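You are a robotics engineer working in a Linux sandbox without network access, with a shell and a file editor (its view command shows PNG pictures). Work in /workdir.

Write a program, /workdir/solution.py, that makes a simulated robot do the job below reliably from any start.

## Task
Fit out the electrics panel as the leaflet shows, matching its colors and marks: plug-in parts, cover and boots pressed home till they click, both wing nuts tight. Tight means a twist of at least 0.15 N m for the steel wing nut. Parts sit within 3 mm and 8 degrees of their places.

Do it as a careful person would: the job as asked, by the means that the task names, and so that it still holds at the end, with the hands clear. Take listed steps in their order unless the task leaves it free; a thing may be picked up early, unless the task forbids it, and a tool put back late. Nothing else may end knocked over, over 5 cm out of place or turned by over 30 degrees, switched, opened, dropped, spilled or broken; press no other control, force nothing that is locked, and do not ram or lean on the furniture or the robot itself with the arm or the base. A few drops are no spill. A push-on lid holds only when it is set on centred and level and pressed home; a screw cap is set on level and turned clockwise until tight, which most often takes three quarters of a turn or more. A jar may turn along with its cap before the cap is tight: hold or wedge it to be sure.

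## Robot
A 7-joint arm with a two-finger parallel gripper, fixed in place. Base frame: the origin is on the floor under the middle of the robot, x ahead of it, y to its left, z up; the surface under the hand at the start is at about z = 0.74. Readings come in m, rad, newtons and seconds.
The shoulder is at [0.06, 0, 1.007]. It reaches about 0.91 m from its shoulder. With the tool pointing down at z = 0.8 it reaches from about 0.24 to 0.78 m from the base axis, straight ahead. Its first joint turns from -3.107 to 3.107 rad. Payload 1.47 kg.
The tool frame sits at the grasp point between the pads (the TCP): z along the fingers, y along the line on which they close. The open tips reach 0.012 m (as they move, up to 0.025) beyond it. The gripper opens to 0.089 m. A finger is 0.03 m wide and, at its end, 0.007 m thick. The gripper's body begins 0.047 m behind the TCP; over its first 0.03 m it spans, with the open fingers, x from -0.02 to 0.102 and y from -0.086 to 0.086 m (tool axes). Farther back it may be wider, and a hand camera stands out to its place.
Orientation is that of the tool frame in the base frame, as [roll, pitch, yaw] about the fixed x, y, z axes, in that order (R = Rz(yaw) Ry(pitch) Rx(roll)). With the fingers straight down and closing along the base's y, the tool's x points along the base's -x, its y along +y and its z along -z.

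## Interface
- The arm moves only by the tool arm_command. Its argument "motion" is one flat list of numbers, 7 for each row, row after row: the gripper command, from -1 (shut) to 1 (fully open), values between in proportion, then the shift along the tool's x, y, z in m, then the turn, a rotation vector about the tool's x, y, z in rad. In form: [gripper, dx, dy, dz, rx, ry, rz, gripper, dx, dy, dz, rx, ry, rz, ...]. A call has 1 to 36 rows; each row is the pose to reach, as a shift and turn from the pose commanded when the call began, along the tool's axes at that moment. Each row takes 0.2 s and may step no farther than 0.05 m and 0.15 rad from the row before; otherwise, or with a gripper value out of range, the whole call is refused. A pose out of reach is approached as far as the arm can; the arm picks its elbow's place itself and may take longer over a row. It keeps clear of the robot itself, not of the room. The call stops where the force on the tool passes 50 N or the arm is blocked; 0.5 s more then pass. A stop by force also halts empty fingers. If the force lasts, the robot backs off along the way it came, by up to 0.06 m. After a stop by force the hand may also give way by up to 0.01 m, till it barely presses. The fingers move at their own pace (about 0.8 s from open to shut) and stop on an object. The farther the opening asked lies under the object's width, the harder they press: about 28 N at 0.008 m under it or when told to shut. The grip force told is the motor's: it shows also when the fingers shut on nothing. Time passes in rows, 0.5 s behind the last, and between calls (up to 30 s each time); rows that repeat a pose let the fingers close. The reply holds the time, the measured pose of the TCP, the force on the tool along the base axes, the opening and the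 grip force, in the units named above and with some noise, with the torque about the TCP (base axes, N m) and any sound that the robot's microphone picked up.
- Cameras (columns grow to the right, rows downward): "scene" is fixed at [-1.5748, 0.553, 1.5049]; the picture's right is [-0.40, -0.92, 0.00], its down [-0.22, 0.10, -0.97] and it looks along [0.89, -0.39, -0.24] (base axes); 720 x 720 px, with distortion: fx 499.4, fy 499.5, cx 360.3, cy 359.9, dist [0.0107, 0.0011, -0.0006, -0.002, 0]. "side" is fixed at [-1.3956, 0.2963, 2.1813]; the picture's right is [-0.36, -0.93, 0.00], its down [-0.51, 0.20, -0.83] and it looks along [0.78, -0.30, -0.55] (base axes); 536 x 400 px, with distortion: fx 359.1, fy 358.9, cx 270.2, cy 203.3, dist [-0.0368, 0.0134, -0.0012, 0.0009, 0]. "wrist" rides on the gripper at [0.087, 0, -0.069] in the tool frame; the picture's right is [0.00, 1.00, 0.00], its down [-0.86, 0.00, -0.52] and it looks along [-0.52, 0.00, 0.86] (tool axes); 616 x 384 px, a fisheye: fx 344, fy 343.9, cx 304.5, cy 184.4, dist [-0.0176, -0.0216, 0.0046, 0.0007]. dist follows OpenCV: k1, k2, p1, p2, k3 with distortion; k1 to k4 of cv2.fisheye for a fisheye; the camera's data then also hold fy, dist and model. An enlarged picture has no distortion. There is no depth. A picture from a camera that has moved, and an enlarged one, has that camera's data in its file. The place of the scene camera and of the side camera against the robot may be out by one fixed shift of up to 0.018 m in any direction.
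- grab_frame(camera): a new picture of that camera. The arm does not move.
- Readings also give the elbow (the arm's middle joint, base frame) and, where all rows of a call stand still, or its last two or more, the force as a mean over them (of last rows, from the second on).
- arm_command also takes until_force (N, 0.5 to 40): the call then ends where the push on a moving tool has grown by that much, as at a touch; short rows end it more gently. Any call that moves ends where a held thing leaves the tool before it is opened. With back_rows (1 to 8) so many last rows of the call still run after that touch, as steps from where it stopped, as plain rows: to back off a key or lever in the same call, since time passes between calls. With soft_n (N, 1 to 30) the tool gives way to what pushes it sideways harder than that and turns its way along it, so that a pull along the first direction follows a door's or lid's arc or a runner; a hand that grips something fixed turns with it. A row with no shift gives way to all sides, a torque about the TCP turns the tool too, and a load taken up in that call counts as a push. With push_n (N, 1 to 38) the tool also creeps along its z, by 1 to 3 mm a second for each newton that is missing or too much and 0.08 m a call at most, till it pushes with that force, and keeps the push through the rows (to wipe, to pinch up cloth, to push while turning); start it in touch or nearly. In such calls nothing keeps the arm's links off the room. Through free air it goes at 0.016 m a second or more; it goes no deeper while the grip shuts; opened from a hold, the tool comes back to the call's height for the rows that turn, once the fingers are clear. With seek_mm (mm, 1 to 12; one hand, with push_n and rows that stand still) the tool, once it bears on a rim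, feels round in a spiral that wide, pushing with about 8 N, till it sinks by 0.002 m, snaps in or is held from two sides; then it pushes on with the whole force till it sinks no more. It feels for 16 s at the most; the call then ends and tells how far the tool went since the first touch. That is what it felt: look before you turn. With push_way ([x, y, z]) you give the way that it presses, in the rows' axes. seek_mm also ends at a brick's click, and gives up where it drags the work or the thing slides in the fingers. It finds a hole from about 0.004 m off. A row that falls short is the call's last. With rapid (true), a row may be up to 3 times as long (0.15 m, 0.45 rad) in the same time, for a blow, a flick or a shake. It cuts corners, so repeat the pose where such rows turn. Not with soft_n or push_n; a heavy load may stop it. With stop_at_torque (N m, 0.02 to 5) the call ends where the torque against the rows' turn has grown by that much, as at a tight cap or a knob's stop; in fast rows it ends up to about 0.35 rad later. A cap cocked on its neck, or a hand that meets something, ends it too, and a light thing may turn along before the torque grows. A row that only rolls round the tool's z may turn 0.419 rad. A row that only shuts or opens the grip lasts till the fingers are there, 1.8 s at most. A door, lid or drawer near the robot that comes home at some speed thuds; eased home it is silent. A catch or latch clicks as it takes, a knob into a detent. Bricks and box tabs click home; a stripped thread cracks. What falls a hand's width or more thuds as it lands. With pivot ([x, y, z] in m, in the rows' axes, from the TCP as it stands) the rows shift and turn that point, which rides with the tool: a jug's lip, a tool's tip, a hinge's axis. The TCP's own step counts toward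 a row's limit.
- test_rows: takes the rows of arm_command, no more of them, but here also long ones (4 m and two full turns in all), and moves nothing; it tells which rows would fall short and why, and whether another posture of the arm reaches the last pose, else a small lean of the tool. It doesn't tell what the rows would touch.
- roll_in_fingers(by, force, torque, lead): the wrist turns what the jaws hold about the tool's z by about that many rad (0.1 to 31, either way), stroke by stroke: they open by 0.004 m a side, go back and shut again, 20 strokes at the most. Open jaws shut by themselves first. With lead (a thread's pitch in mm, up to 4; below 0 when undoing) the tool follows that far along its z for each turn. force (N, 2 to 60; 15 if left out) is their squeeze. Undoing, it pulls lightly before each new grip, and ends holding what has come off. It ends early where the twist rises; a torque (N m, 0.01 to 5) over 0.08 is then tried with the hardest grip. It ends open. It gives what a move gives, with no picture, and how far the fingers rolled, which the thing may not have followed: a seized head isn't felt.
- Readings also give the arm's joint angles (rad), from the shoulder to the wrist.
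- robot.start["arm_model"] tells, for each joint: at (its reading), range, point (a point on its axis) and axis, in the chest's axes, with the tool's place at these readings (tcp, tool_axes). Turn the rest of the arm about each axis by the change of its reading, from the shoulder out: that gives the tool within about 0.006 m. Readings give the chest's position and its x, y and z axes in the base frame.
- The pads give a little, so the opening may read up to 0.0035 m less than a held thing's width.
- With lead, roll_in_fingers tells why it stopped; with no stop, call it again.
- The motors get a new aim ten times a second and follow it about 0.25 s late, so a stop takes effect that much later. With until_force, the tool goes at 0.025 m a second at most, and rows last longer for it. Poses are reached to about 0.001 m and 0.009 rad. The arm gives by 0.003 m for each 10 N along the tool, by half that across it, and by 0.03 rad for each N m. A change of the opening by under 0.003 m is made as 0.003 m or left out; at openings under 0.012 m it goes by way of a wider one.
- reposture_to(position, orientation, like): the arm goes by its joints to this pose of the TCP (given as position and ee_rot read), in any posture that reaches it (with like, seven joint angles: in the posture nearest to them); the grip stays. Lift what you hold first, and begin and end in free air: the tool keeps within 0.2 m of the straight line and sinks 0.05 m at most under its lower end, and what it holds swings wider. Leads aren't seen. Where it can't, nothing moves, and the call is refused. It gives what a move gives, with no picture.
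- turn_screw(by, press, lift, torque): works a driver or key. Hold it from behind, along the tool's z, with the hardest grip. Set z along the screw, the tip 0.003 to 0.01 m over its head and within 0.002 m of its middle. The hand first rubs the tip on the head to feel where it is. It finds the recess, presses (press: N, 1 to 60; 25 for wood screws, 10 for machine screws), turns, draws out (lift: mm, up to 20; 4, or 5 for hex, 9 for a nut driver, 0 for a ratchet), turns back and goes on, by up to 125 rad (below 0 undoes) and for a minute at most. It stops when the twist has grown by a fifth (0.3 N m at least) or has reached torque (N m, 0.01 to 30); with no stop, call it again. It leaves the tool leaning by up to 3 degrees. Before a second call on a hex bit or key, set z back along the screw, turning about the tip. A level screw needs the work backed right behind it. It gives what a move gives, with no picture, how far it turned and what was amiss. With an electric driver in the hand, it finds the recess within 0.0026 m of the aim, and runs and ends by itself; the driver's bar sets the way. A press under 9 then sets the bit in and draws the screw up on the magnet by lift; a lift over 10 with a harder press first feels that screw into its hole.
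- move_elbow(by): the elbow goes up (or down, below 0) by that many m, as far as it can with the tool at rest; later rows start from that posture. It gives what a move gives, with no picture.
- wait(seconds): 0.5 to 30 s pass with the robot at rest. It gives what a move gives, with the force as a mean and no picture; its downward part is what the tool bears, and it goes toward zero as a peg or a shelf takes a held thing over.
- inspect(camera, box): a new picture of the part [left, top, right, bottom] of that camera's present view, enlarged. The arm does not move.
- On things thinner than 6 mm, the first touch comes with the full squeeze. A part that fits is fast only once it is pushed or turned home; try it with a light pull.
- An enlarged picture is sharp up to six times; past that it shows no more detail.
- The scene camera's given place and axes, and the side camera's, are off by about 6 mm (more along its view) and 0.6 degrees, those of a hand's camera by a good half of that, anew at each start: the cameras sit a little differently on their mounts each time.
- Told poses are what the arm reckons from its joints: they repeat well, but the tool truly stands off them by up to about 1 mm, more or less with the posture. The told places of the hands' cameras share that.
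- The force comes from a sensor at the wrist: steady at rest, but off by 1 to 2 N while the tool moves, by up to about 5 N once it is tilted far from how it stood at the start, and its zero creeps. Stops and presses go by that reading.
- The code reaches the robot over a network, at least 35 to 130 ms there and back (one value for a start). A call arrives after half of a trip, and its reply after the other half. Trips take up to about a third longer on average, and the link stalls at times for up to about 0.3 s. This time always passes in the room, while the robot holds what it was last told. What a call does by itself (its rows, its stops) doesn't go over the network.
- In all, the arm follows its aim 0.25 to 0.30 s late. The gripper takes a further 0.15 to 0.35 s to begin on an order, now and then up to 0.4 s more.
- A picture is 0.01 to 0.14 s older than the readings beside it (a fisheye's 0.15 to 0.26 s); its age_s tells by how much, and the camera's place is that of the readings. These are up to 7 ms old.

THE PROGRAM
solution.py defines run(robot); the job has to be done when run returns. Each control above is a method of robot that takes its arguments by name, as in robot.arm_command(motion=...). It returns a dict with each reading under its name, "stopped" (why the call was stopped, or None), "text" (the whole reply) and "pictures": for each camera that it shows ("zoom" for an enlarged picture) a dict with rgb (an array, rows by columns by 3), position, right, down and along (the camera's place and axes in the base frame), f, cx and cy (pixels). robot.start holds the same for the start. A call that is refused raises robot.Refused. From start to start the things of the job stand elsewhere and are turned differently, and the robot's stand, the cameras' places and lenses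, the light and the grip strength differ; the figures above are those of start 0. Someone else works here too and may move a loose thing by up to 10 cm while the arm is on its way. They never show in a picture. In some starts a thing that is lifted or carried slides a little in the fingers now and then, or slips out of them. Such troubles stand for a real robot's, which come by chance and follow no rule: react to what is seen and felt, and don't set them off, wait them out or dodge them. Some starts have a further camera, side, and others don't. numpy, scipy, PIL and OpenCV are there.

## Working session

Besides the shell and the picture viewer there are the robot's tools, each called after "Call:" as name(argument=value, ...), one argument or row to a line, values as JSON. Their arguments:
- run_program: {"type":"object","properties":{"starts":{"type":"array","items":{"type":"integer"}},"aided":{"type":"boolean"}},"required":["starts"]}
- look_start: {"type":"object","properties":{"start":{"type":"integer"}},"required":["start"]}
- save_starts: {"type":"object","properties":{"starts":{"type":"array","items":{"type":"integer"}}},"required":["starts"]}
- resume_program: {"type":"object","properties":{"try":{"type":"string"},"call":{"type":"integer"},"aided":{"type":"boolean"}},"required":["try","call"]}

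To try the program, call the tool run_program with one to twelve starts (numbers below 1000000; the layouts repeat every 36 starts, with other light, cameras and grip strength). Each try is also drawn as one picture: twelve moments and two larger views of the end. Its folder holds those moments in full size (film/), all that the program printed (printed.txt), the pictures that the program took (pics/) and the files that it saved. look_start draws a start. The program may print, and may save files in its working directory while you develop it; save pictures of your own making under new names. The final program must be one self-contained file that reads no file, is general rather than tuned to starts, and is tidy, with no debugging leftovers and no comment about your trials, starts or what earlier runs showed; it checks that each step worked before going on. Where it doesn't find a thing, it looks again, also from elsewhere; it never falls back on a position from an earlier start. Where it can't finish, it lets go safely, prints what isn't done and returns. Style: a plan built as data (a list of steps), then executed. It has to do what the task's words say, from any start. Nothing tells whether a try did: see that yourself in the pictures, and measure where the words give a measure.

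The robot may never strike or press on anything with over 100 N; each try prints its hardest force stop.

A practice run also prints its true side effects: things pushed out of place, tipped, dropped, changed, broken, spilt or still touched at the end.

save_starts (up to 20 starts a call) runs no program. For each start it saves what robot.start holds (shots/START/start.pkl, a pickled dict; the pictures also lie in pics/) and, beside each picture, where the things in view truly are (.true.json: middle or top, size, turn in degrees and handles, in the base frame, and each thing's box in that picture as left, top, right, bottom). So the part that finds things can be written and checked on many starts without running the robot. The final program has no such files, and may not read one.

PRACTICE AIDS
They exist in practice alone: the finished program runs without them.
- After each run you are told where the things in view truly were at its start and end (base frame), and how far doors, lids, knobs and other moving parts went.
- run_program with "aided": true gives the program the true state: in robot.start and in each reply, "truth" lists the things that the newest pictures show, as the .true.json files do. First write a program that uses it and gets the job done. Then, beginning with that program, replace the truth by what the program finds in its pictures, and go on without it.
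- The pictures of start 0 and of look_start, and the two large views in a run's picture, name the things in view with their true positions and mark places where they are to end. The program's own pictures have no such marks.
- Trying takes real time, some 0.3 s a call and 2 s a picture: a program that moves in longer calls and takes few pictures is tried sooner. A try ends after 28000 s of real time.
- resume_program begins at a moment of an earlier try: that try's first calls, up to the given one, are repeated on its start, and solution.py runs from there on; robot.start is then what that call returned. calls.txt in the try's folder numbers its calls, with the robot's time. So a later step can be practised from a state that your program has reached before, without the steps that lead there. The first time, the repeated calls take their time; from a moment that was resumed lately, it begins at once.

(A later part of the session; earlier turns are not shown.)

Call:
run_program(
  starts=[287,288,289,290,291,292,293,294],
  aided=false,
)

```text
start 287: the program ran to its end; ended at 1839 s after 1287 calls; force stops 0; side effects: none; picture: runs/063_start287/film.png
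truly, at the start (base frame, m): battery pad middle [0.507, 0.317, 0.758], turned -79.0 degrees; small battery middle [0.52, 0.158, 0.786], turned -94.0 degrees; hold-down bar middle [0.519, 0.252, 0.758], turned -79.0 degrees; steel wing nut middle [0.346, 0.205, 0.746], turned 104.0 degrees; red terminal boot middle [0.307, 0.011, 0.747], turned -75.0 degrees; steel wing nut middle [0.42, 0.192, 0.746], turned 8.0 degrees; black terminal boot middle [0.334, -0.064, 0.747], turned -7.0 degrees; beige fuse middle [0.607, -0.267, 0.743], turned -123.0 degrees; red fuse middle [0.611, -0.323, 0.743], turned -135.0 degrees; blue fuse middle [0.558, -0.387, 0.743], turned 130.0 degrees; yellow fuse middle [0.291, -0.09, 0.743], turned 19.0 degrees; white fuse middle [0.503, -0.411, 0.743], turned -135.0 degrees; green fuse middle [0.302, -0.158, 0.743], turned -65.0 degrees; relay middle [0.685, -0.357, 0.754], turned -1.0 degrees; relay middle [0.387, -0.593, 0.754], turned -138.0 degrees; relay middle [0.382, -0.473, 0.754], turned 2.0 degrees
truly, at the end (base frame, m): battery pad middle [0.469, 0.011, 0.749], turned 90.0 degrees; small battery middle [0.47, 0.013, 0.798], turned -89.0 degrees; hold-down bar middle [0.47, 0.013, 0.84], turned 90.0 degrees; steel wing nut middle [0.54, 0.012, 0.851], turned -45.0 degrees; red terminal boot middle [0.508, -0.006, 0.844], turned -58.0 degrees; steel wing nut middle [0.4, 0.012, 0.851], turned -51.0 degrees; black terminal boot middle [0.432, -0.007, 0.844], turned 44.0 degrees; beige fuse middle [0.408, -0.152, 0.769], turned -89.0 degrees; red fuse middle [0.409, -0.114, 0.769], turned -91.0 degrees; yellow fuse middle [0.408, -0.133, 0.769], turned -90.0 degrees; green fuse middle [0.409, -0.095, 0.769], turned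 -91.0 degrees; relay middle [0.464, -0.072, 0.774], turned -90.0 degrees; relay middle [0.464, -0.117, 0.773], turned -90.0 degrees; relay middle [0.464, -0.162, 0.773], turned -89.0 degrees; flasher middle [0.464, -0.207, 0.776], turned -92.0 degrees; ignition unit middle [0.528, -0.142, 0.772], turned -89.0 degrees
the panel is fitted out

start 288: the program ran to its end; ended at 2132 s after 1407 calls; force stops 0; side effects: none; picture: runs/063_start288/film.png
truly, at the start (base frame, m): battery pad middle [0.141, 0.75, 0.758], turned -34.0 degrees; small battery middle [0.165, 0.507, 0.786], turned -5.0 degrees; hold-down bar middle [0.196, 0.713, 0.758], turned -34.0 degrees; steel wing nut middle [0.325, 0.694, 0.746], turned 76.0 degrees; red terminal boot middle [0.326, 0.284, 0.747], turned 114.0 degrees; steel wing nut middle [0.264, 0.299, 0.746], turned -164.0 degrees; black terminal boot middle [0.375, 0.193, 0.747], turned 61.0 degrees; beige fuse middle [0.783, 0.274, 0.743], turned 144.0 degrees; red fuse middle [0.285, 0.222, 0.743], turned 30.0 degrees; blue fuse middle [0.238, 0.36, 0.743], turned 170.0 degrees; white fuse middle [0.728, 0.172, 0.743], turned -92.0 degrees; green fuse middle [0.659, 0.191, 0.743], turned 131.0 degrees; relay middle [0.657, 0.274, 0.754], turned -154.0 degrees; relay middle [0.658, 0.057, 0.754], turned -161.0 degrees; relay middle [0.358, 0.24, 0.754], turned 139.0 degrees; flasher middle [0.478, 0.198, 0.755], turned -128.0 degrees
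truly, at the end (base frame, m): battery pad middle [0.325, 0.483, 0.749], turned 135.0 degrees; small battery middle [0.324, 0.482, 0.798], turned -45.0 degrees; hold-down bar middle [0.324, 0.483, 0.84], turned 135.0 degrees; steel wing nut middle [0.373, 0.532, 0.851], turned -165.0 degrees; red terminal boot middle [0.364, 0.496, 0.844], turned 141.0 degrees; steel wing nut middle [0.274, 0.433, 0.851], turned 7.0 degrees; black terminal boot middle [0.31, 0.442, 0.844], turned -178.0 degrees; beige fuse middle [0.396, 0.323, 0.769], turned 134.0 degrees; red fuse middle [0.369, 0.349, 0.769], turned 135.0 degrees; blue fuse middle [0.409, 0.309, 0.769], turned 135.0 degrees; yellow fuse middle [0.382, 0.336, 0.769], turned 134.0 degrees; white fuse middle [0.423, 0.296, 0.769], turned 135.0 degrees; green fuse middle [0.356, 0.363, 0.769], turned -46.0 degrees; relay middle [0.411, 0.387, 0.774], turned -45.0 degrees; relay middle [0.379, 0.419, 0.773], turned -45.0 degrees; relay middle [0.443, 0.355, 0.773], turned -45.0 degrees
trying again: the relay is not where it was
the panel is fitted out

start 289: the program ran to its end; ended at 2363 s after 1582 calls; force stops 0; side effects: none; picture: runs/063_start289/film.png
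truly, at the start (base frame, m): battery pad middle [0.507, 0.358, 0.758], turned -92.0 degrees; small battery middle [0.563, 0.208, 0.786], turned -113.0 degrees; hold-down bar middle [0.504, 0.292, 0.758], turned -92.0 degrees; steel wing nut middle [0.309, 0.287, 0.746], turned 128.0 degrees; red terminal boot middle [0.396, 0.163, 0.747], turned 134.0 degrees; steel wing nut middle [0.299, 0.011, 0.746], turned 117.0 degrees; black terminal boot middle [0.33, 0.398, 0.747], turned -21.0 degrees; beige fuse middle [0.634, -0.175, 0.743], turned 16.0 degrees; red fuse middle [0.481, -0.365, 0.743], turned 152.0 degrees; blue fuse middle [0.423, -0.449, 0.743], turned -61.0 degrees; yellow fuse middle [0.29, -0.052, 0.743], turned 4.0 degrees; white fuse middle [0.374, -0.133, 0.749], turned -142.0 degrees; green fuse middle [0.504, -0.165, 0.749], turned -115.0 degrees; relay middle [0.398, -0.276, 0.754], turned 54.0 degrees; relay middle [0.573, -0.24, 0.754], turned -140.0 degrees; relay middle [0.371, -0.514, 0.754], turned 125.0 degrees
truly, at the end (base frame, m): battery pad middle [0.471, 0.062, 0.749], turned 90.0 degrees; small battery middle [0.47, 0.062, 0.798], turned -89.0 degrees; hold-down bar middle [0.471, 0.062, 0.84], turned -90.0 degrees; steel wing nut middle [0.54, 0.062, 0.851], turned -30.0 degrees; red terminal boot middle [0.508, 0.043, 0.845], turned -172.0 degrees; steel wing nut middle [0.4, 0.062, 0.851], turned -42.0 degrees; black terminal boot middle [0.432, 0.043, 0.844], turned 29.0 degrees; beige fuse middle [0.409, -0.102, 0.769], turned 90.0 degrees; red fuse middle [0.409, -0.064, 0.769], turned 90.0 degrees; blue fuse middle [0.408, -0.121, 0.769], turned -89.0 degrees; yellow fuse middle [0.409, -0.083, 0.769], turned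 90.0 degrees; white fuse middle [0.409, -0.14, 0.769], turned -90.0 degrees; green fuse middle [0.409, -0.045, 0.769], turned 90.0 degrees; relay middle [0.464, -0.067, 0.774], turned -90.0 degrees; relay middle [0.464, -0.022, 0.773], turned -90.0 degrees; relay middle [0.464, -0.112, 0.773], turned -90.0 degrees
trying again: the arm fell short (the held thing left the tool; the commanded pose is now the measured one)
trying again: the red fuse is not where it was
trying again: the blue fuse does not go in
trying again: the blue fuse does not go in
trying again: the white fuse is not in the fingers
trying again: the black boot is not in the fingers
the panel is fitted out

start 290: the program ran to its end; ended at 2149 s after 1387 calls; force stops 0; side effects: none; picture: runs/063_start290/film.png
truly, at the start (base frame, m): battery pad middle [0.269, 0.646, 0.758], turned -29.0 degrees; small battery middle [0.171, 0.482, 0.786], turned 123.0 degrees; hold-down bar middle [0.327, 0.614, 0.758], turned -29.0 degrees; steel wing nut middle [0.1, 0.709, 0.746], turned 18.0 degrees; red terminal boot middle [0.116, 0.635, 0.747], turned -126.0 degrees; steel wing nut middle [0.278, 0.253, 0.746], turned -170.0 degrees; black terminal boot middle [0.489, 0.419, 0.747], turned -64.0 degrees; beige fuse middle [0.543, 0.386, 0.743], turned 111.0 degrees; red fuse middle [0.506, 0.155, 0.743], turned -105.0 degrees; yellow fuse middle [0.326, 0.273, 0.749], turned -95.0 degrees; white fuse middle [0.671, 0.164, 0.743], turned -161.0 degrees; relay middle [0.704, 0.124, 0.754], turned -101.0 degrees; relay middle [0.688, -0.029, 0.754], turned -163.0 degrees; relay middle [0.549, 0.06, 0.754], turned -96.0 degrees; flasher middle [0.776, 0.221, 0.755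], turned 179.0 degrees; ignition unit middle [0.351, 0.158, 0.754], turned -122.0 degrees
truly, at the end (base frame, m): battery pad middle [0.324, 0.411, 0.749], turned 135.0 degrees; small battery middle [0.324, 0.411, 0.798], turned -44.0 degrees; hold-down bar middle [0.324, 0.412, 0.84], turned -45.0 degrees; steel wing nut middle [0.274, 0.362, 0.851], turned -2.0 degrees; red terminal boot middle [0.364, 0.425, 0.844], turned 38.0 degrees; steel wing nut middle [0.373, 0.461, 0.851], turned 16.0 degrees; black terminal boot middle [0.311, 0.371, 0.844], turned 75.0 degrees; beige fuse middle [0.396, 0.252, 0.769], turned -45.0 degrees; red fuse middle [0.369, 0.279, 0.769], turned -45.0 degrees; blue fuse middle [0.41, 0.239, 0.769], turned -45.0 degrees; yellow fuse middle [0.383, 0.266, 0.769], turned 134.0 degrees; white fuse middle [0.423, 0.225, 0.769], turned -45.0 degrees; green fuse middle [0.356, 0.292, 0.769], turned -45.0 degrees; relay middle [0.379, 0.348, 0.773], turned -45.0 degrees; relay middle [0.411, 0.316, 0.773], turned -45.0 degrees; relay middle [0.443, 0.284, 0.773], turned -45.0 degrees
trying again: the yellow fuse is not where it was
the panel is fitted out

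start 291: the program ran to its end; ended at 2053 s after 1346 calls; force stops 0; side effects: none; picture: runs/063_start291/film.png
truly, at the start (base frame, m): battery pad middle [0.193, 0.697, 0.758], turned -53.0 degrees; small battery middle [0.334, 0.554, 0.786], turned 34.0 degrees; hold-down bar middle [0.232, 0.645, 0.758], turned -53.0 degrees; steel wing nut middle [0.076, 0.597, 0.746], turned -177.0 degrees; red terminal boot middle [0.289, 0.383, 0.747], turned -160.0 degrees; steel wing nut middle [0.506, 0.677, 0.746], turned -79.0 degrees; black terminal boot middle [0.509, 0.577, 0.747], turned -39.0 degrees; beige fuse middle [0.399, 0.287, 0.743], turned 55.0 degrees; red fuse middle [0.61, 0.193, 0.743], turned -130.0 degrees; blue fuse middle [0.655, 0.418, 0.743], turned 104.0 degrees; yellow fuse middle [0.74, 0.037, 0.743], turned -133.0 degrees; white fuse middle [0.459, 0.15, 0.743], turned -19.0 degrees; green fuse middle [0.662, -0.04, 0.743], turned 97.0 degrees; relay middle [0.654, 0.096, 0.754], turned -97.0 degrees; relay middle [0.354, 0.256, 0.754], turned -56.0 degrees; relay middle [0.752, 0.146, 0.754], turned -158.0 degrees
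truly, at the end (base frame, m): battery pad middle [0.43, 0.446, 0.749], turned -45.0 degrees; small battery middle [0.431, 0.447, 0.798], turned -45.0 degrees; hold-down bar middle [0.429, 0.447, 0.84], turned 135.0 degrees; steel wing nut middle [0.479, 0.496, 0.851], turned 15.0 degrees; red terminal boot middle [0.471, 0.46, 0.844], turned -63.0 degrees; steel wing nut middle [0.38, 0.397, 0.851], turned -10.0 degrees; black terminal boot middle [0.417, 0.406, 0.844], turned 31.0 degrees; beige fuse middle [0.502, 0.288, 0.769], turned -46.0 degrees; red fuse middle [0.475, 0.314, 0.769], turned -46.0 degrees; blue fuse middle [0.515, 0.274, 0.769], turned -46.0 degrees; yellow fuse middle [0.489, 0.301, 0.769], turned -44.0 degrees; white fuse middle [0.529, 0.26, 0.769], turned -45.0 degrees; green fuse middle [0.462, 0.328, 0.769], turned -46.0 degrees; relay middle [0.517, 0.351, 0.773], turned -45.0 degrees; relay middle [0.549, 0.32, 0.773], turned -45.0 degrees; relay middle [0.485, 0.383, 0.773], turned -44.0 degrees
the panel is fitted out

start 292: the program ran to its end; ended at 2033 s after 1393 calls; force stops 0; side effects: none; picture: runs/063_start292/film.png
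truly, at the start (base frame, m): battery pad middle [0.114, 0.721, 0.758], turned -73.0 degrees; small battery middle [0.298, 0.639, 0.786], turned -104.0 degrees; hold-down bar middle [0.134, 0.658, 0.758], turned -73.0 degrees; steel wing nut middle [0.254, 0.53, 0.746], turned -10.0 degrees; red terminal boot middle [0.145, 0.492, 0.747], turned -134.0 degrees; steel wing nut middle [-0.06, 0.691, 0.746], turned 31.0 degrees; black terminal boot middle [0.442, 0.549, 0.747], turned -21.0 degrees; beige fuse middle [0.403, 0.267, 0.749], turned 178.0 degrees; red fuse middle [0.597, 0.168, 0.743], turned 138.0 degrees; blue fuse middle [0.506, 0.194, 0.743], turned 45.0 degrees; yellow fuse middle [0.471, 0.234, 0.743], turned -113.0 degrees; white fuse middle [0.366, 0.209, 0.743], turned 27.0 degrees; relay middle [0.662, -0.015, 0.754], turned 20.0 degrees; relay middle [0.321, 0.246, 0.754], turned -122.0 degrees; relay middle [0.728, 0.273, 0.754], turned -35.0 degrees; flasher middle [0.682, 0.233, 0.755], turned 166.0 degrees
truly, at the end (base frame, m): battery pad middle [0.324, 0.482, 0.749], turned 135.0 degrees; small battery middle [0.324, 0.482, 0.798], turned -45.0 degrees; hold-down bar middle [0.324, 0.483, 0.84], turned -45.0 degrees; steel wing nut middle [0.373, 0.532, 0.851], turned -166.0 degrees; red terminal boot middle [0.364, 0.496, 0.844], turned -60.0 degrees; steel wing nut middle [0.274, 0.433, 0.851], turned 7.0 degrees; black terminal boot middle [0.311, 0.441, 0.844], turned 71.0 degrees; beige fuse middle [0.396, 0.323, 0.769], turned -46.0 degrees; red fuse middle [0.369, 0.35, 0.769], turned -46.0 degrees; blue fuse middle [0.41, 0.309, 0.769], turned 134.0 degrees; yellow fuse middle [0.383, 0.336, 0.769], turned -46.0 degrees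; white fuse middle [0.423, 0.296, 0.769], turned 135.0 degrees; green fuse middle [0.356, 0.363, 0.769], turned 134.0 degrees; relay middle [0.379, 0.419, 0.774], turned -45.0 degrees; relay middle [0.443, 0.355, 0.773], turned -45.0 degrees; relay middle [0.411, 0.387, 0.773], turned -45.0 degrees
the panel is fitted out

start 293: the program ran to its end; ended at 2012 s after 1379 calls; force stops 2, the hardest at 50 N; side effects: none; picture: runs/063_start293/film.png
truly, at the start (base frame, m): battery pad middle [0.211, 0.454, 0.758], turned -43.0 degrees; small battery middle [0.402, 0.558, 0.786], turned 20.0 degrees; hold-down bar middle [0.26, 0.409, 0.758], turned -43.0 degrees; steel wing nut middle [0.206, 0.639, 0.746], turned 110.0 degrees; red terminal boot middle [0.089, 0.546, 0.747], turned -149.0 degrees; steel wing nut middle [0.2, 0.538, 0.746], turned -116.0 degrees; black terminal boot middle [0.118, 0.521, 0.747], turned 0.0 degrees; beige fuse middle [0.464, 0.359, 0.749], turned -157.0 degrees; red fuse middle [0.651, 0.235, 0.749], turned -47.0 degrees; blue fuse middle [0.724, -0.069, 0.743], turned 128.0 degrees; yellow fuse middle [0.438, 0.162, 0.743], turned -125.0 degrees; white fuse middle [0.468, 0.11, 0.743], turned 105.0 degrees; relay middle [0.627, 0.333, 0.755], turned 51.0 degrees; relay middle [0.343, 0.213, 0.754], turned 42.0 degrees; relay middle [0.84, 0.101, 0.754], turned 47.0 degrees; flasher middle [0.791, 0.262, 0.755], turned -102.0 degrees
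truly, at the end (base frame, m): battery pad middle [0.429, 0.376, 0.749], turned -45.0 degrees; small battery middle [0.43, 0.376, 0.798], turned -44.0 degrees; hold-down bar middle [0.43, 0.377, 0.84], turned 135.0 degrees; steel wing nut middle [0.479, 0.426, 0.851], turned 15.0 degrees; red terminal boot middle [0.47, 0.39, 0.844], turned -36.0 degrees; steel wing nut middle [0.38, 0.327, 0.851], turned -9.0 degrees; black terminal boot middle [0.417, 0.336, 0.844], turned 129.0 degrees; beige fuse middle [0.502, 0.217, 0.769], turned 135.0 degrees; red fuse middle [0.475, 0.244, 0.769], turned 135.0 degrees; blue fuse middle [0.516, 0.203, 0.769], turned -45.0 degrees; yellow fuse middle [0.489, 0.23, 0.769], turned 134.0 degrees; white fuse middle [0.529, 0.19, 0.769], turned -45.0 degrees; green fuse middle [0.462, 0.257, 0.769], turned 136.0 degrees; relay middle [0.549, 0.249, 0.773], turned -45.0 degrees; relay middle [0.517, 0.281, 0.773], turned -45.0 degrees; relay middle [0.485, 0.313, 0.773], turned -45.0 degrees
the panel is fitted out

start 294: the program ran to its end; ended at 1924 s after 1333 calls; force stops 0; side effects: none; picture: runs/063_start294/film.png
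truly, at the start (base frame, m): battery pad middle [0.553, 0.373, 0.758], turned -64.0 degrees; small battery middle [0.57, 0.217, 0.786], turned -92.0 degrees; hold-down bar middle [0.582, 0.314, 0.758], turned -64.0 degrees; steel wing nut middle [0.296, 0.199, 0.746], turned 41.0 degrees; red terminal boot middle [0.417, 0.196, 0.747], turned 8.0 degrees; steel wing nut middle [0.348, 0.244, 0.746], turned -94.0 degrees; black terminal boot middle [0.295, 0.414, 0.747], turned 63.0 degrees; beige fuse middle [0.368, -0.328, 0.743], turned -167.0 degrees; red fuse middle [0.338, -0.03, 0.743], turned 104.0 degrees; blue fuse middle [0.4, -0.258, 0.743], turned -153.0 degrees; yellow fuse middle [0.401, -0.543, 0.743], turned 97.0 degrees; white fuse middle [0.317, -0.131, 0.743], turned -17.0 degrees; green fuse middle [0.31, -0.169, 0.743], turned 11.0 degrees; relay middle [0.63, -0.138, 0.754], turned 99.0 degrees; relay middle [0.574, -0.3, 0.754], turned 176.0 degrees; relay middle [0.637, -0.202, 0.754], turned 59.0 degrees
truly, at the end (base frame, m): battery pad middle [0.47, 0.062, 0.749], turned -90.0 degrees; small battery middle [0.471, 0.062, 0.798], turned -90.0 degrees; hold-down bar middle [0.471, 0.062, 0.84], turned -90.0 degrees; steel wing nut middle [0.4, 0.062, 0.851], turned -73.0 degrees; red terminal boot middle [0.509, 0.043, 0.845], turned 60.0 degrees; steel wing nut middle [0.54, 0.062, 0.851], turned -30.0 degrees; black terminal boot middle [0.433, 0.043, 0.844], turned 107.0 degrees; beige fuse middle [0.409, -0.102, 0.769], turned 89.0 degrees; red fuse middle [0.409, -0.064, 0.769], turned -90.0 degrees; blue fuse middle [0.409, -0.121, 0.769], turned 89.0 degrees; yellow fuse middle [0.408, -0.083, 0.769], turned -89.0 degrees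; white fuse middle [0.409, -0.14, 0.769], turned 90.0 degrees; green fuse middle [0.409, -0.045, 0.769], turned -91.0 degrees; relay middle [0.464, -0.022, 0.773], turned -90.0 degrees; relay middle [0.464, -0.067, 0.773], turned -90.0 degrees; relay middle [0.464, -0.112, 0.773], turned -90.0 degrees
the panel is fitted out
```

```bash
cd /workdir; cat ends.py chk.py; python3 ends.py 063; cp m.png m1.png; python3 chk.py 063 287:0.47,0.013,0 288:0.324,0.482,45 289:0.47,0.062,0 290:0.324,0.411,45 291:0.431,0.447,45 292:0.324,0.482,45 293:0.43,0.376,45 294:0.471,0.062,0; ls runs/063_start287
```

```text
import sys,glob,cv2,numpy as np
ims=[]
for d in sorted(glob.glob('/workdir/runs/%s_*'%sys.argv[1])):
    im=cv2.imread(d+'/film.png')[600:900,640:1280].copy(); cv2.putText(im,d.split('start')[1],(5,290),0,0.8,(0,0,255),2); ims.append(im)
while len(ims)%3: ims.append(ims[0]*0)
cv2.imwrite('/workdir/m.png',np.vstack([np.hstack(ims[k:k+3]) for k in range(0,len(ims),3)]))
# chk.py RUN start:x,y,yaw ... (battery middle, panel yaw): crops of flasher, cover, ignition from the latest own picture that shows them
import sys,glob,json,cv2,numpy as np,os
rows=[]
for a in sys.argv[2:]:
    s,p=a.split(':'); bx,by,yaw=map(float,p.split(',')); c,n=np.cos(np.radians(yaw)),np.sin(np.radians(yaw))
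    R=np.array([[c,-n,0],[n,c,0],[0,0,1]]); o=np.array([bx,by,0.74])-R@[0,0.095,0]
    d='/workdir/runs/%s_start%s/pics/'%(sys.argv[1],s); fs=sorted(glob.glob(d+'*_zoom.json'),key=lambda f:-int(os.path.basename(f).split('_')[0]))
    cells=[]
    for pt,r in (((-6,-124,56),32),((-62,-59.5,35),70),((58,-59,40),55)):
        P=o+R@np.array(pt)/1000; best=None
        for f in fs[:170]:
            j=json.load(open(f)); v=P-j['position']; z=v@j['along']
            if z<=0: continue
            u,w=j['f']*(v@j['right'])/z+j['cx'],j['f']*(v@j['down'])/z+j['cy']; q=j['f']*r/1000/z
            if min(u,w)-q*0.55>0 and max(u,w)+q*0.55<616 and -v[2]/np.linalg.norm(v)>0.6:
                im=cv2.imread(f.replace('.json','.png')); g=np.linspace(1,-1,200)*r/1000; V=P+(g[:,None,None]*R[:,0]+g[None,:,None]*R[:,1])-j['position']; z=V@j['along']
                im=cv2.remap(im,(j['f']*(V@j['right'])/z+j['cx']).astype(np.float32),(j['f']*(V@j['down'])/z+j['cy']).astype(np.float32),cv2.INTER_LINEAR)
                if (im[75:125,50:150].max(2)<50).mean()<0.12: best=f; break
        if not best: cells.append(np.zeros((200,200,3),np.uint8)); continue
        cv2.putText(im,s+' #'+os.path.basename(best).split('_')[0],(2,14),0,0.5,(0,255,255),1); cells.append(im)
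    rows.append(np.hstack(cells))
while len(rows)%3: rows.append(rows[0]*0)
cv2.imwrite('/workdir/m.png',np.vstack([np.hstack(rows[k:k+3]) for k in range(0,len(rows),3)]))
calls.txt
film
film.png
pics
printed.txt
solution.py
```

View /workdir/m1.png

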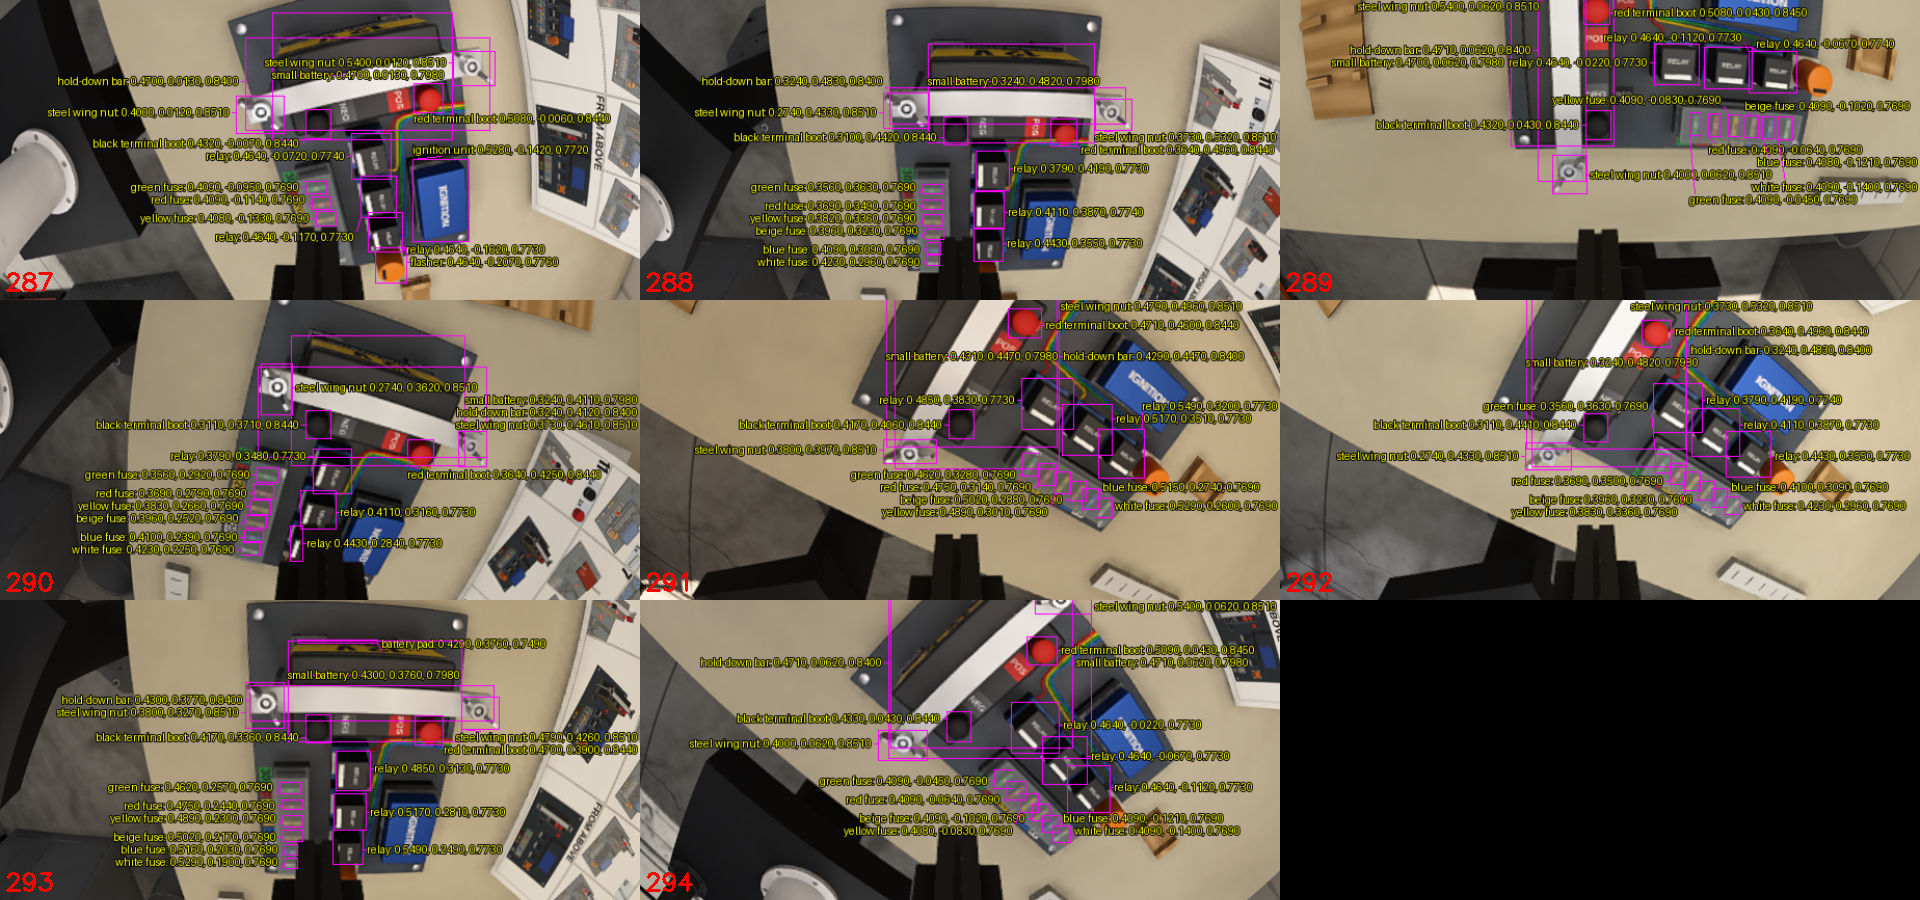

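View /workdir/m.png

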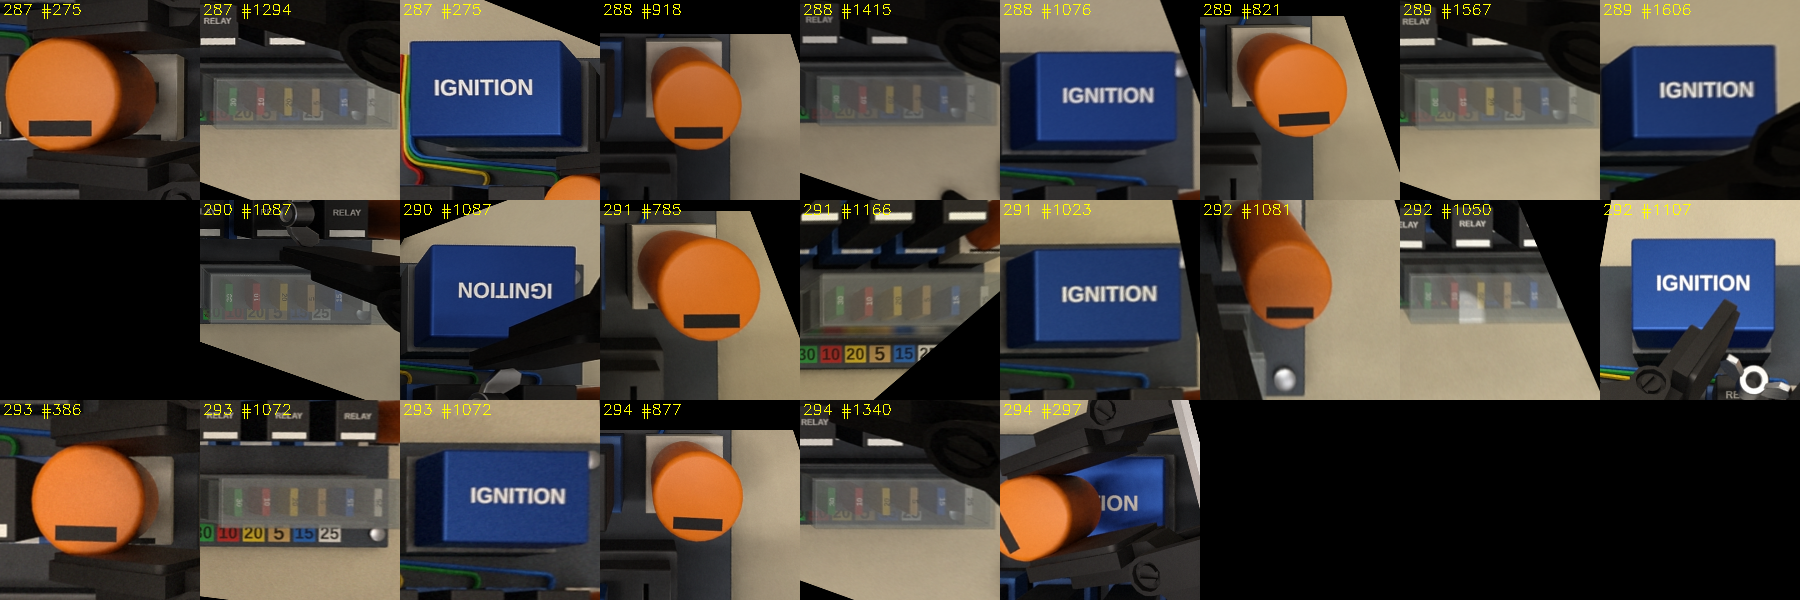

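```bash
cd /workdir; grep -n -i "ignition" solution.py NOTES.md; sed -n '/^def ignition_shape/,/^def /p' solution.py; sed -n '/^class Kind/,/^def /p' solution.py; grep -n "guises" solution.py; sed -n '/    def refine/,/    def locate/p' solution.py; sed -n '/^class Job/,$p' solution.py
```

```text
solution.py:329:def ignition_shape():
solution.py:556:    'ignition unit': Kind(ignition_shape(), 'blue', rolled(18, -18, 0),
solution.py:1314:            rough = [T for _, spot, _ in blobs(KINDS['ignition unit'], view, TABLE + DECK, 3)
solution.py:1691:        blocks += [(place, 49, 77) for place in self.tops(['ignition unit'], 1)]
solution.py:1713:            places = self.tops(['relay', 'ignition unit'] if thing.name == 'wing nut' else ['ignition unit'])
solution.py:1732:            return self.laid(thing, self.tops(['relay', 'ignition unit']), self.bench.panel, UPRIGHT)[::2]
solution.py:2156:    Fit('ignition unit', 'panel', (58, -59, DECK), 8, 7.5, 3, 'press'),
solution.py:2172:SEARCH_ORDER = [['pad', 'rack', 'battery'], ['bar', 'ignition unit'], ['cover', 'flasher'], ['cradle', *['relay'] * 3],
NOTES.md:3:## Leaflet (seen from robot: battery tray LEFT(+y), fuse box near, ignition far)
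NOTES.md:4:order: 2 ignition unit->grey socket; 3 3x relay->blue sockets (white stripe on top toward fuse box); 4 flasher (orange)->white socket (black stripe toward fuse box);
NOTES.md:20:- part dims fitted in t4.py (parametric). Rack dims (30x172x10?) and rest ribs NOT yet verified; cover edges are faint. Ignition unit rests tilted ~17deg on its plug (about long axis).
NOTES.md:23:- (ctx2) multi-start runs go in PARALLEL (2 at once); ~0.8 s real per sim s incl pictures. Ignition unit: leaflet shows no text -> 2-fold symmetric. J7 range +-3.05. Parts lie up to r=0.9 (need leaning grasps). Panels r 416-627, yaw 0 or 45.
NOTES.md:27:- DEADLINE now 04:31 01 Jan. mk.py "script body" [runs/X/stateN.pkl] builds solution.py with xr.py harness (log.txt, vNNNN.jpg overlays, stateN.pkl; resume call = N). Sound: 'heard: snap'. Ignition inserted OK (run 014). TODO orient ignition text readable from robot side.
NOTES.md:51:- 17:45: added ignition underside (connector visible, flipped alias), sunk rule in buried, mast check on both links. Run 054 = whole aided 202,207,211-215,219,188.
def ignition_shape():
    letters = np.array([(2.5, 25), (-2.5, 25), (-2.7, 20.6), (3.4, 20), (3.2, 7.7), (0.5, 10.5), (3.5, 2.2), (3.5, -2.8),
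                        (-2.5, -9.4), (-0.8, -14.4)])
    s = Shape(2.5).box(0, 0, 50, 78, 0, 20, 'blue', bevel=1.5).box(0, 0, 6, 39.5, -8, 0, 'metal')
    s.dots(itertools.product((-1.5, 1.5), np.linspace(-16, 16, 9)), -8, 'metal', 12)
    return s.dots(letters, 20, 'white', 7).dots(-letters, 20, 'blue', 7).done()


def battery_shape():
class Kind:
    """A sort of thing: its shape and chief paint, how it may lie and where the jaws may take it."""

    def __init__(self, shape, paint, rests, holds=(), odd=(), turns=1, guises=1, steady=1, firm=None, edge=3.5,
                 rolls=False, elusive=False, reversible=False, snug=False, aliases=()):
        self.shape, self.paint, self.holds, self.firm, self.edge = shape, paint, holds, firm, edge
        self.reversible, self.snug, self.aliases = reversible, snug, aliases
        self.turns, self.guises, self.steady, self.rolls, self.elusive = turns, guises, steady, rolls, elusive
        self.usual = len(rests)
        self.rests = [resting(shape, R) for R in (*rests, *odd)]

    def grips(self):
        """All grips, with their costs and the tool's axes in the part's frame."""
        found = [(Grip(self.shape, face, size, width, share, turn * DEG), cost)
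                 for face, size, width, lean, share, cost in self.holds
                 for turn in range(-170, 181, 10) if abs(turn) <= lean]
        grips, costs = zip(*found)
        return grips, np.array(costs), np.array([grip.base[:3, :3] for grip in grips])

    def levelled(self, T):
        """The nearest pose in which the thing stands or lies level."""
        middle, up = carry(T, self.shape.middle), T[2, :3]
        flat = unit(up * (np.abs(up) == np.abs(up).max()))
        flat = unit(up * (1, 1, 0)) if self.rolls and not flat[2] else flat
        axis = cross(T[:3, :3] @ flat, Z)
        return shift(middle) @ spin(unit(axis) * np.arcsin(np.linalg.norm(axis))) @ shift(-middle) @ T

    def twins(self, T):
        """The poses that are the same as this one."""
        return [T @ spin(2 * np.pi * k / self.turns * Z) for k in range(self.turns)]

    def lookalikes(self, T):
        """The poses that only marks, blades or wings tell from this one."""
        return [T @ A @ spin(2 * np.pi * k / self.guises * Z) for A in (np.eye(4), *self.aliases) for k in range(self.guises)]


UPRIGHT, FLIPPED = tilted(0), tilted(180)
OVER_X, OVER_Y, ALL_ROUND = (90, 270), (0, 180), range(0, 360, 15)


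def fuse_kind(colour):
477:    def __init__(self, shape, paint, rests, holds=(), odd=(), turns=1, guises=1, steady=1, firm=None, edge=3.5,
481:        self.turns, self.guises, self.steady, self.rolls, self.elusive = turns, guises, steady, rolls, elusive
508:        return [T @ A @ spin(2 * np.pi * k / self.guises * Z) for A in (np.eye(4), *self.aliases) for k in range(self.guises)]
551:                    guises=2, steady=3, aliases=[shift(85 * Z) @ FLIPPED[0]]),
558:                          guises=2, steady=5, aliases=[shift(20 * Z) @ FLIPPED[0]]),
563:                    guises=18, steady=13, rolls=True),
566:                  guises=4, steady=5),
874:                 for roll in np.arange(0, 360 / max(kind.turns, kind.guises), 18)]
    def refine(self, thing, T, views):
        """The rating and pose of the best fit near a pose, among those that look alike."""
        kind, others = thing.kind, self.others(thing)
        rough = fit(kind.shape, T, views, (6, 6, 6, 10, 10, 10), (6, 4, 3, 2, 1), others)
        starts = [(pose, (3, 3, 3, 8, 8, 8), 0.0) for pose in (T, *kind.lookalikes(rough))]
        starts += [(kind.levelled(pose), (3, 3, 3, 0.1, 0.1, 8), 0.05) for pose, _, _ in starts]
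        poses = [(fit(kind.shape, T, views, slack, (3, 2, 1.4, 1, 0.6, 0.4), others), bonus) for T, slack, bonus in starts]
        return ranked((self.credit(thing, T, views) + bonus, T) for T, bonus in poses)[0]

    def vantages(self, thing):
        """Two sides and tilts from which to look at a thing; a fallen one may show only along a gap and from above."""
        middle, ahead, others = thing.middle(), heading(self.panel.pose[:3, 0]), self.others(thing)
        side = heading(thing.pose[:3, 2] if abs(thing.pose[2, 2]) < 0.7 else middle)
        turn = 100 * DEG * np.sign(np.sin(heading(middle) - side) + 1e-9)

        def shown(towards):
            eye = middle + 220 * (level(towards) * np.sin(SLANT) + Z * np.cos(SLANT))
            return thing.shape.faces(thing.pose, eye, others)[1].sum() / thing.shape.faces(thing.pose, eye)[1].sum()

        if thing.handled and thing.shape.radius < 30 and min(shown(side), shown(side + turn)) < 0.45:
            return (max(ahead + np.array([0, 90, -90]) * DEG, key=shown), SLANT), (ahead, 0)
        return (side, SLANT), (side + turn, SLANT)

    def examine(self, thing):
        """Looks at a thing closely from two sides, measures its pose and rates it."""
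        middle, radius, views = thing.middle(), thing.shape.radius, []
        for side, tilt in self.vantages(thing):
            self.face(middle, 190 + 1.5 * radius, side, tilt)
            views.append(self.look(middle, radius + 10, thing))
        merit, thing.pose = self.refine(thing, thing.pose, views)
        if merit < 0.6:
            other = self.refine(thing, self.guess(thing, views[0], views, middle, 0.7 * radius)[1], views)
            merit, thing.pose = other if other[0] > merit + 0.06 else (merit, thing.pose)
        if thing.name == 'cover' and thing.handled:
            thing.pose = mouth_first(thing.pose, views)
        thing.pose = self.grounded(thing)
        return merit

    def search(self, thing, point):
        """Candidates for a thing round a point."""
        views = []
        for turn in (-70, 70):
            self.face(point, 450, heading(point) + turn * DEG, 14 * DEG)
            views.append(self.look(point, 135 + thing.shape.radius))
        return [self.guess(thing, views[0], views, point, thing.shape.radius)] + self.candidates(thing, views, 6, 2)

    def leads(self, thing):
        """Poses worth a close look: where a thing was, near there, anywhere on the table, and in the gaps between sockets."""
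        if thing.last is not None:
            yield thing.last
        for point in thing.haunts + [None]:
            found = self.candidates(thing, self.overlook(), 10, 3) if point is None \
                else self.search(thing, np.r_[point[:2], self.floor(thing, point)])
            yield from [T for merit, T in ranked(found) if merit > 0.18 and not self.clashes(thing, T)][:3]
        if thing.handled and thing.shape.radius < 20:
            yield from [self.panel.pose @ shift(-6, -11.5 - 45 * k, DECK - 2) @ thing.kind.rests[0] for k in range(3)]

    def locate(self, thing):
class Job:
    def __init__(self, robot):
        self.arm = Arm(robot)
        self.bench = Bench(self.arm)
        self.planner = Planner(self.bench)
        self.hands = Hands(self.bench, self.planner)
        self.wrench = Wrench(self.hands)
        self.mishaps = (Trouble, robot.Refused, ArithmeticError, LookupError, ValueError)

    def persist(self, action, *arguments, tries=TRIES):
        """Does something, beginning anew with an empty hand each time it goes wrong."""
        for attempt in range(tries):
            self.planner.whim = min(0.5 * attempt, 2.0)
            if attempt % 4 == 0:
                self.arm.chain.refused.clear()
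            try:
                return action(*arguments)
            except self.mishaps as mishap:
                print(f'trying again: {mishap}')
                self.hands.recover()
        raise Trouble(f'it went wrong {tries} times')

    def prepare(self):
        self.bench.find_panel()
        self.bench.calibrate()
        self.bench.survey(SEARCH_ORDER)

    def crowds(self, thing):
        """Whether a part lies on the panel, or so near that fitted parts would bar the way to it."""
        x, y, _ = carry(inverse(self.bench.panel.pose), thing.middle())
        return abs(x) < (135 if y > 30 else 112) and -163 < y < 180

    def clear(self, thing):
        self.bench.locate(thing)
        for _ in range(HOPS):
            if not self.crowds(thing):
                return
            self.hands.relocate(thing, self.planner.aside(thing))

    def seat(self, step):
        return self.bench.named(step.on).pose @ shift(step.seat)

    def height(self, thing, step):
        """How high a part stands in its seat, or infinity if it is not in it."""
        offset = inverse(self.seat(step)) @ thing.pose
        turned = 0 if step.finish == 'screw' else min(np.linalg.norm(rotvec(T)) for T in thing.kind.twins(offset))
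        square = np.hypot(*offset[:2, 3]) < 2.6 and offset[2, 2] > np.cos(8 * DEG) and turned < 9 * DEG
        return offset[2, 3] if square else np.inf

    def fetch(self, thing, step):
        """Gets a part into the hand, with a grip that serves to fit it; gives the seat that goes with this grip."""
        bench, planner, hands = self.bench, self.planner, self.hands
        for _ in range(HOPS):
            goals = planner.seats(thing, raised(self.seat(step), step.proud), bench.named(step.on))
            move = planner.next_move(thing, goals)
            if isinstance(move, Move) and move.spot in goals:
                hands.take(thing, move)
                return raised(move.spot.pose, -step.proud)
            hands.relocate(thing, move)
        raise Trouble(f'the {thing.name} does not come into the right grip')

    def insert(self, thing, step):
        """Leads a part into its seat and keeps hold of it; gives the seat as seen from there."""
        seat, way_in = self.fetch(thing, step), (self.bench.named(step.on), step.depth, step.inside, step.proud, 8)
        if step.finish != 'screw':
            return self.hands.enter(seat, *way_in)
        seat = self.wrench.wound_back([seat @ spin(k * 15 * DEG * Z) for k in range(24)], inverse(self.hands.seating))
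        return self.hands.enter(seat, *way_in, self.wrench.start)

    def resume(self, thing, step):
        """Goes on with a part that was found standing in its seat; gives that seat."""
        thing.enough = SURE
        if step.finish == 'screw':
            self.wrench.grasp(thing)
            if not self.wrench.start():
                raise Trouble('the wing nut does not take its thread')
        return self.seat(step)

    def fit(self, thing, step):
        bench, hands, arm = self.bench, self.hands, self.arm
        if thing.fixed:
            return
        if thing.name.endswith('fuse'):
            bench.locate(bench.named('rack'))
        bench.locate(thing)
        arm.sounds = []
        seated = self.height(thing, step) < (2.5 if step.finish == 'set' else min(step.inside, step.depth))
        seat = self.resume(thing, step) if seated and not thing.jammed else self.insert(thing, step)
        if step.finish == 'screw':
            thing.fixed = True
            self.wrench.run_down(seat, 1.3)
            return hands.release(RELEASE)
        if hands.load and step.finish == 'push':
            arm.push(arm.pose[2, 3] - 3.5, MOST_PUSH)
        if hands.load:
            hands.release(RELEASE)
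        thing.pose = seat
        if step.finish == 'set':
            home = bench.examine(thing) > SURE and abs(self.height(thing, step)) < 2.5
        else:
            home = arm.clicked() or hands.press(thing, seat, step.depth)
        thing.fixed, thing.jammed = home, not home
        if not home:
            raise Trouble(f'the {thing.name} is not home')

    def tighten(self, step):
        nut = min((thing for thing in self.bench.known() if thing.name == step.part),
                  key=lambda thing: apart(thing.pose, self.seat(step))[0])
        self.wrench.grasp(nut)
        self.wrench.tighten(step.torque)
        if step.undo:
            self.arm.twist(-step.undo, -PITCH * step.undo, 0.2, 2.0)
        self.hands.release(RELEASE)

    def do(self, step):
        if isinstance(step, Clear):
            for thing in self.bench.known():
                if thing.name in step.parts and self.crowds(thing):
                    with contextlib.suppress(Trouble):
                        self.persist(self.clear, thing, tries=3)
            return
        if isinstance(step, Tighten):
            return self.persist(self.tighten, step)
        thing = next(thing for thing in self.bench.things if thing.name == step.part and not thing.fixed)
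        self.persist(self.fit, thing, step)


def describe(step):
    if isinstance(step, Clear):
        return 'clear the panel'
    return f'{"tighten" if isinstance(step, Tighten) else "fit"} the {step.part}'


def run(robot):
    job, steps = Job(robot), list(PLAN)
    try:
        job.persist(job.prepare)
        while steps:
            job.do(steps[0])
            steps.pop(0)
    except job.mishaps as mishap:
        print(f'giving up: {mishap}')
    with contextlib.suppress(*job.mishaps):
        job.hands.withdraw()
    print(f'not done: {", ".join(map(describe, steps))}' if steps else 'the panel is fitted out')
```

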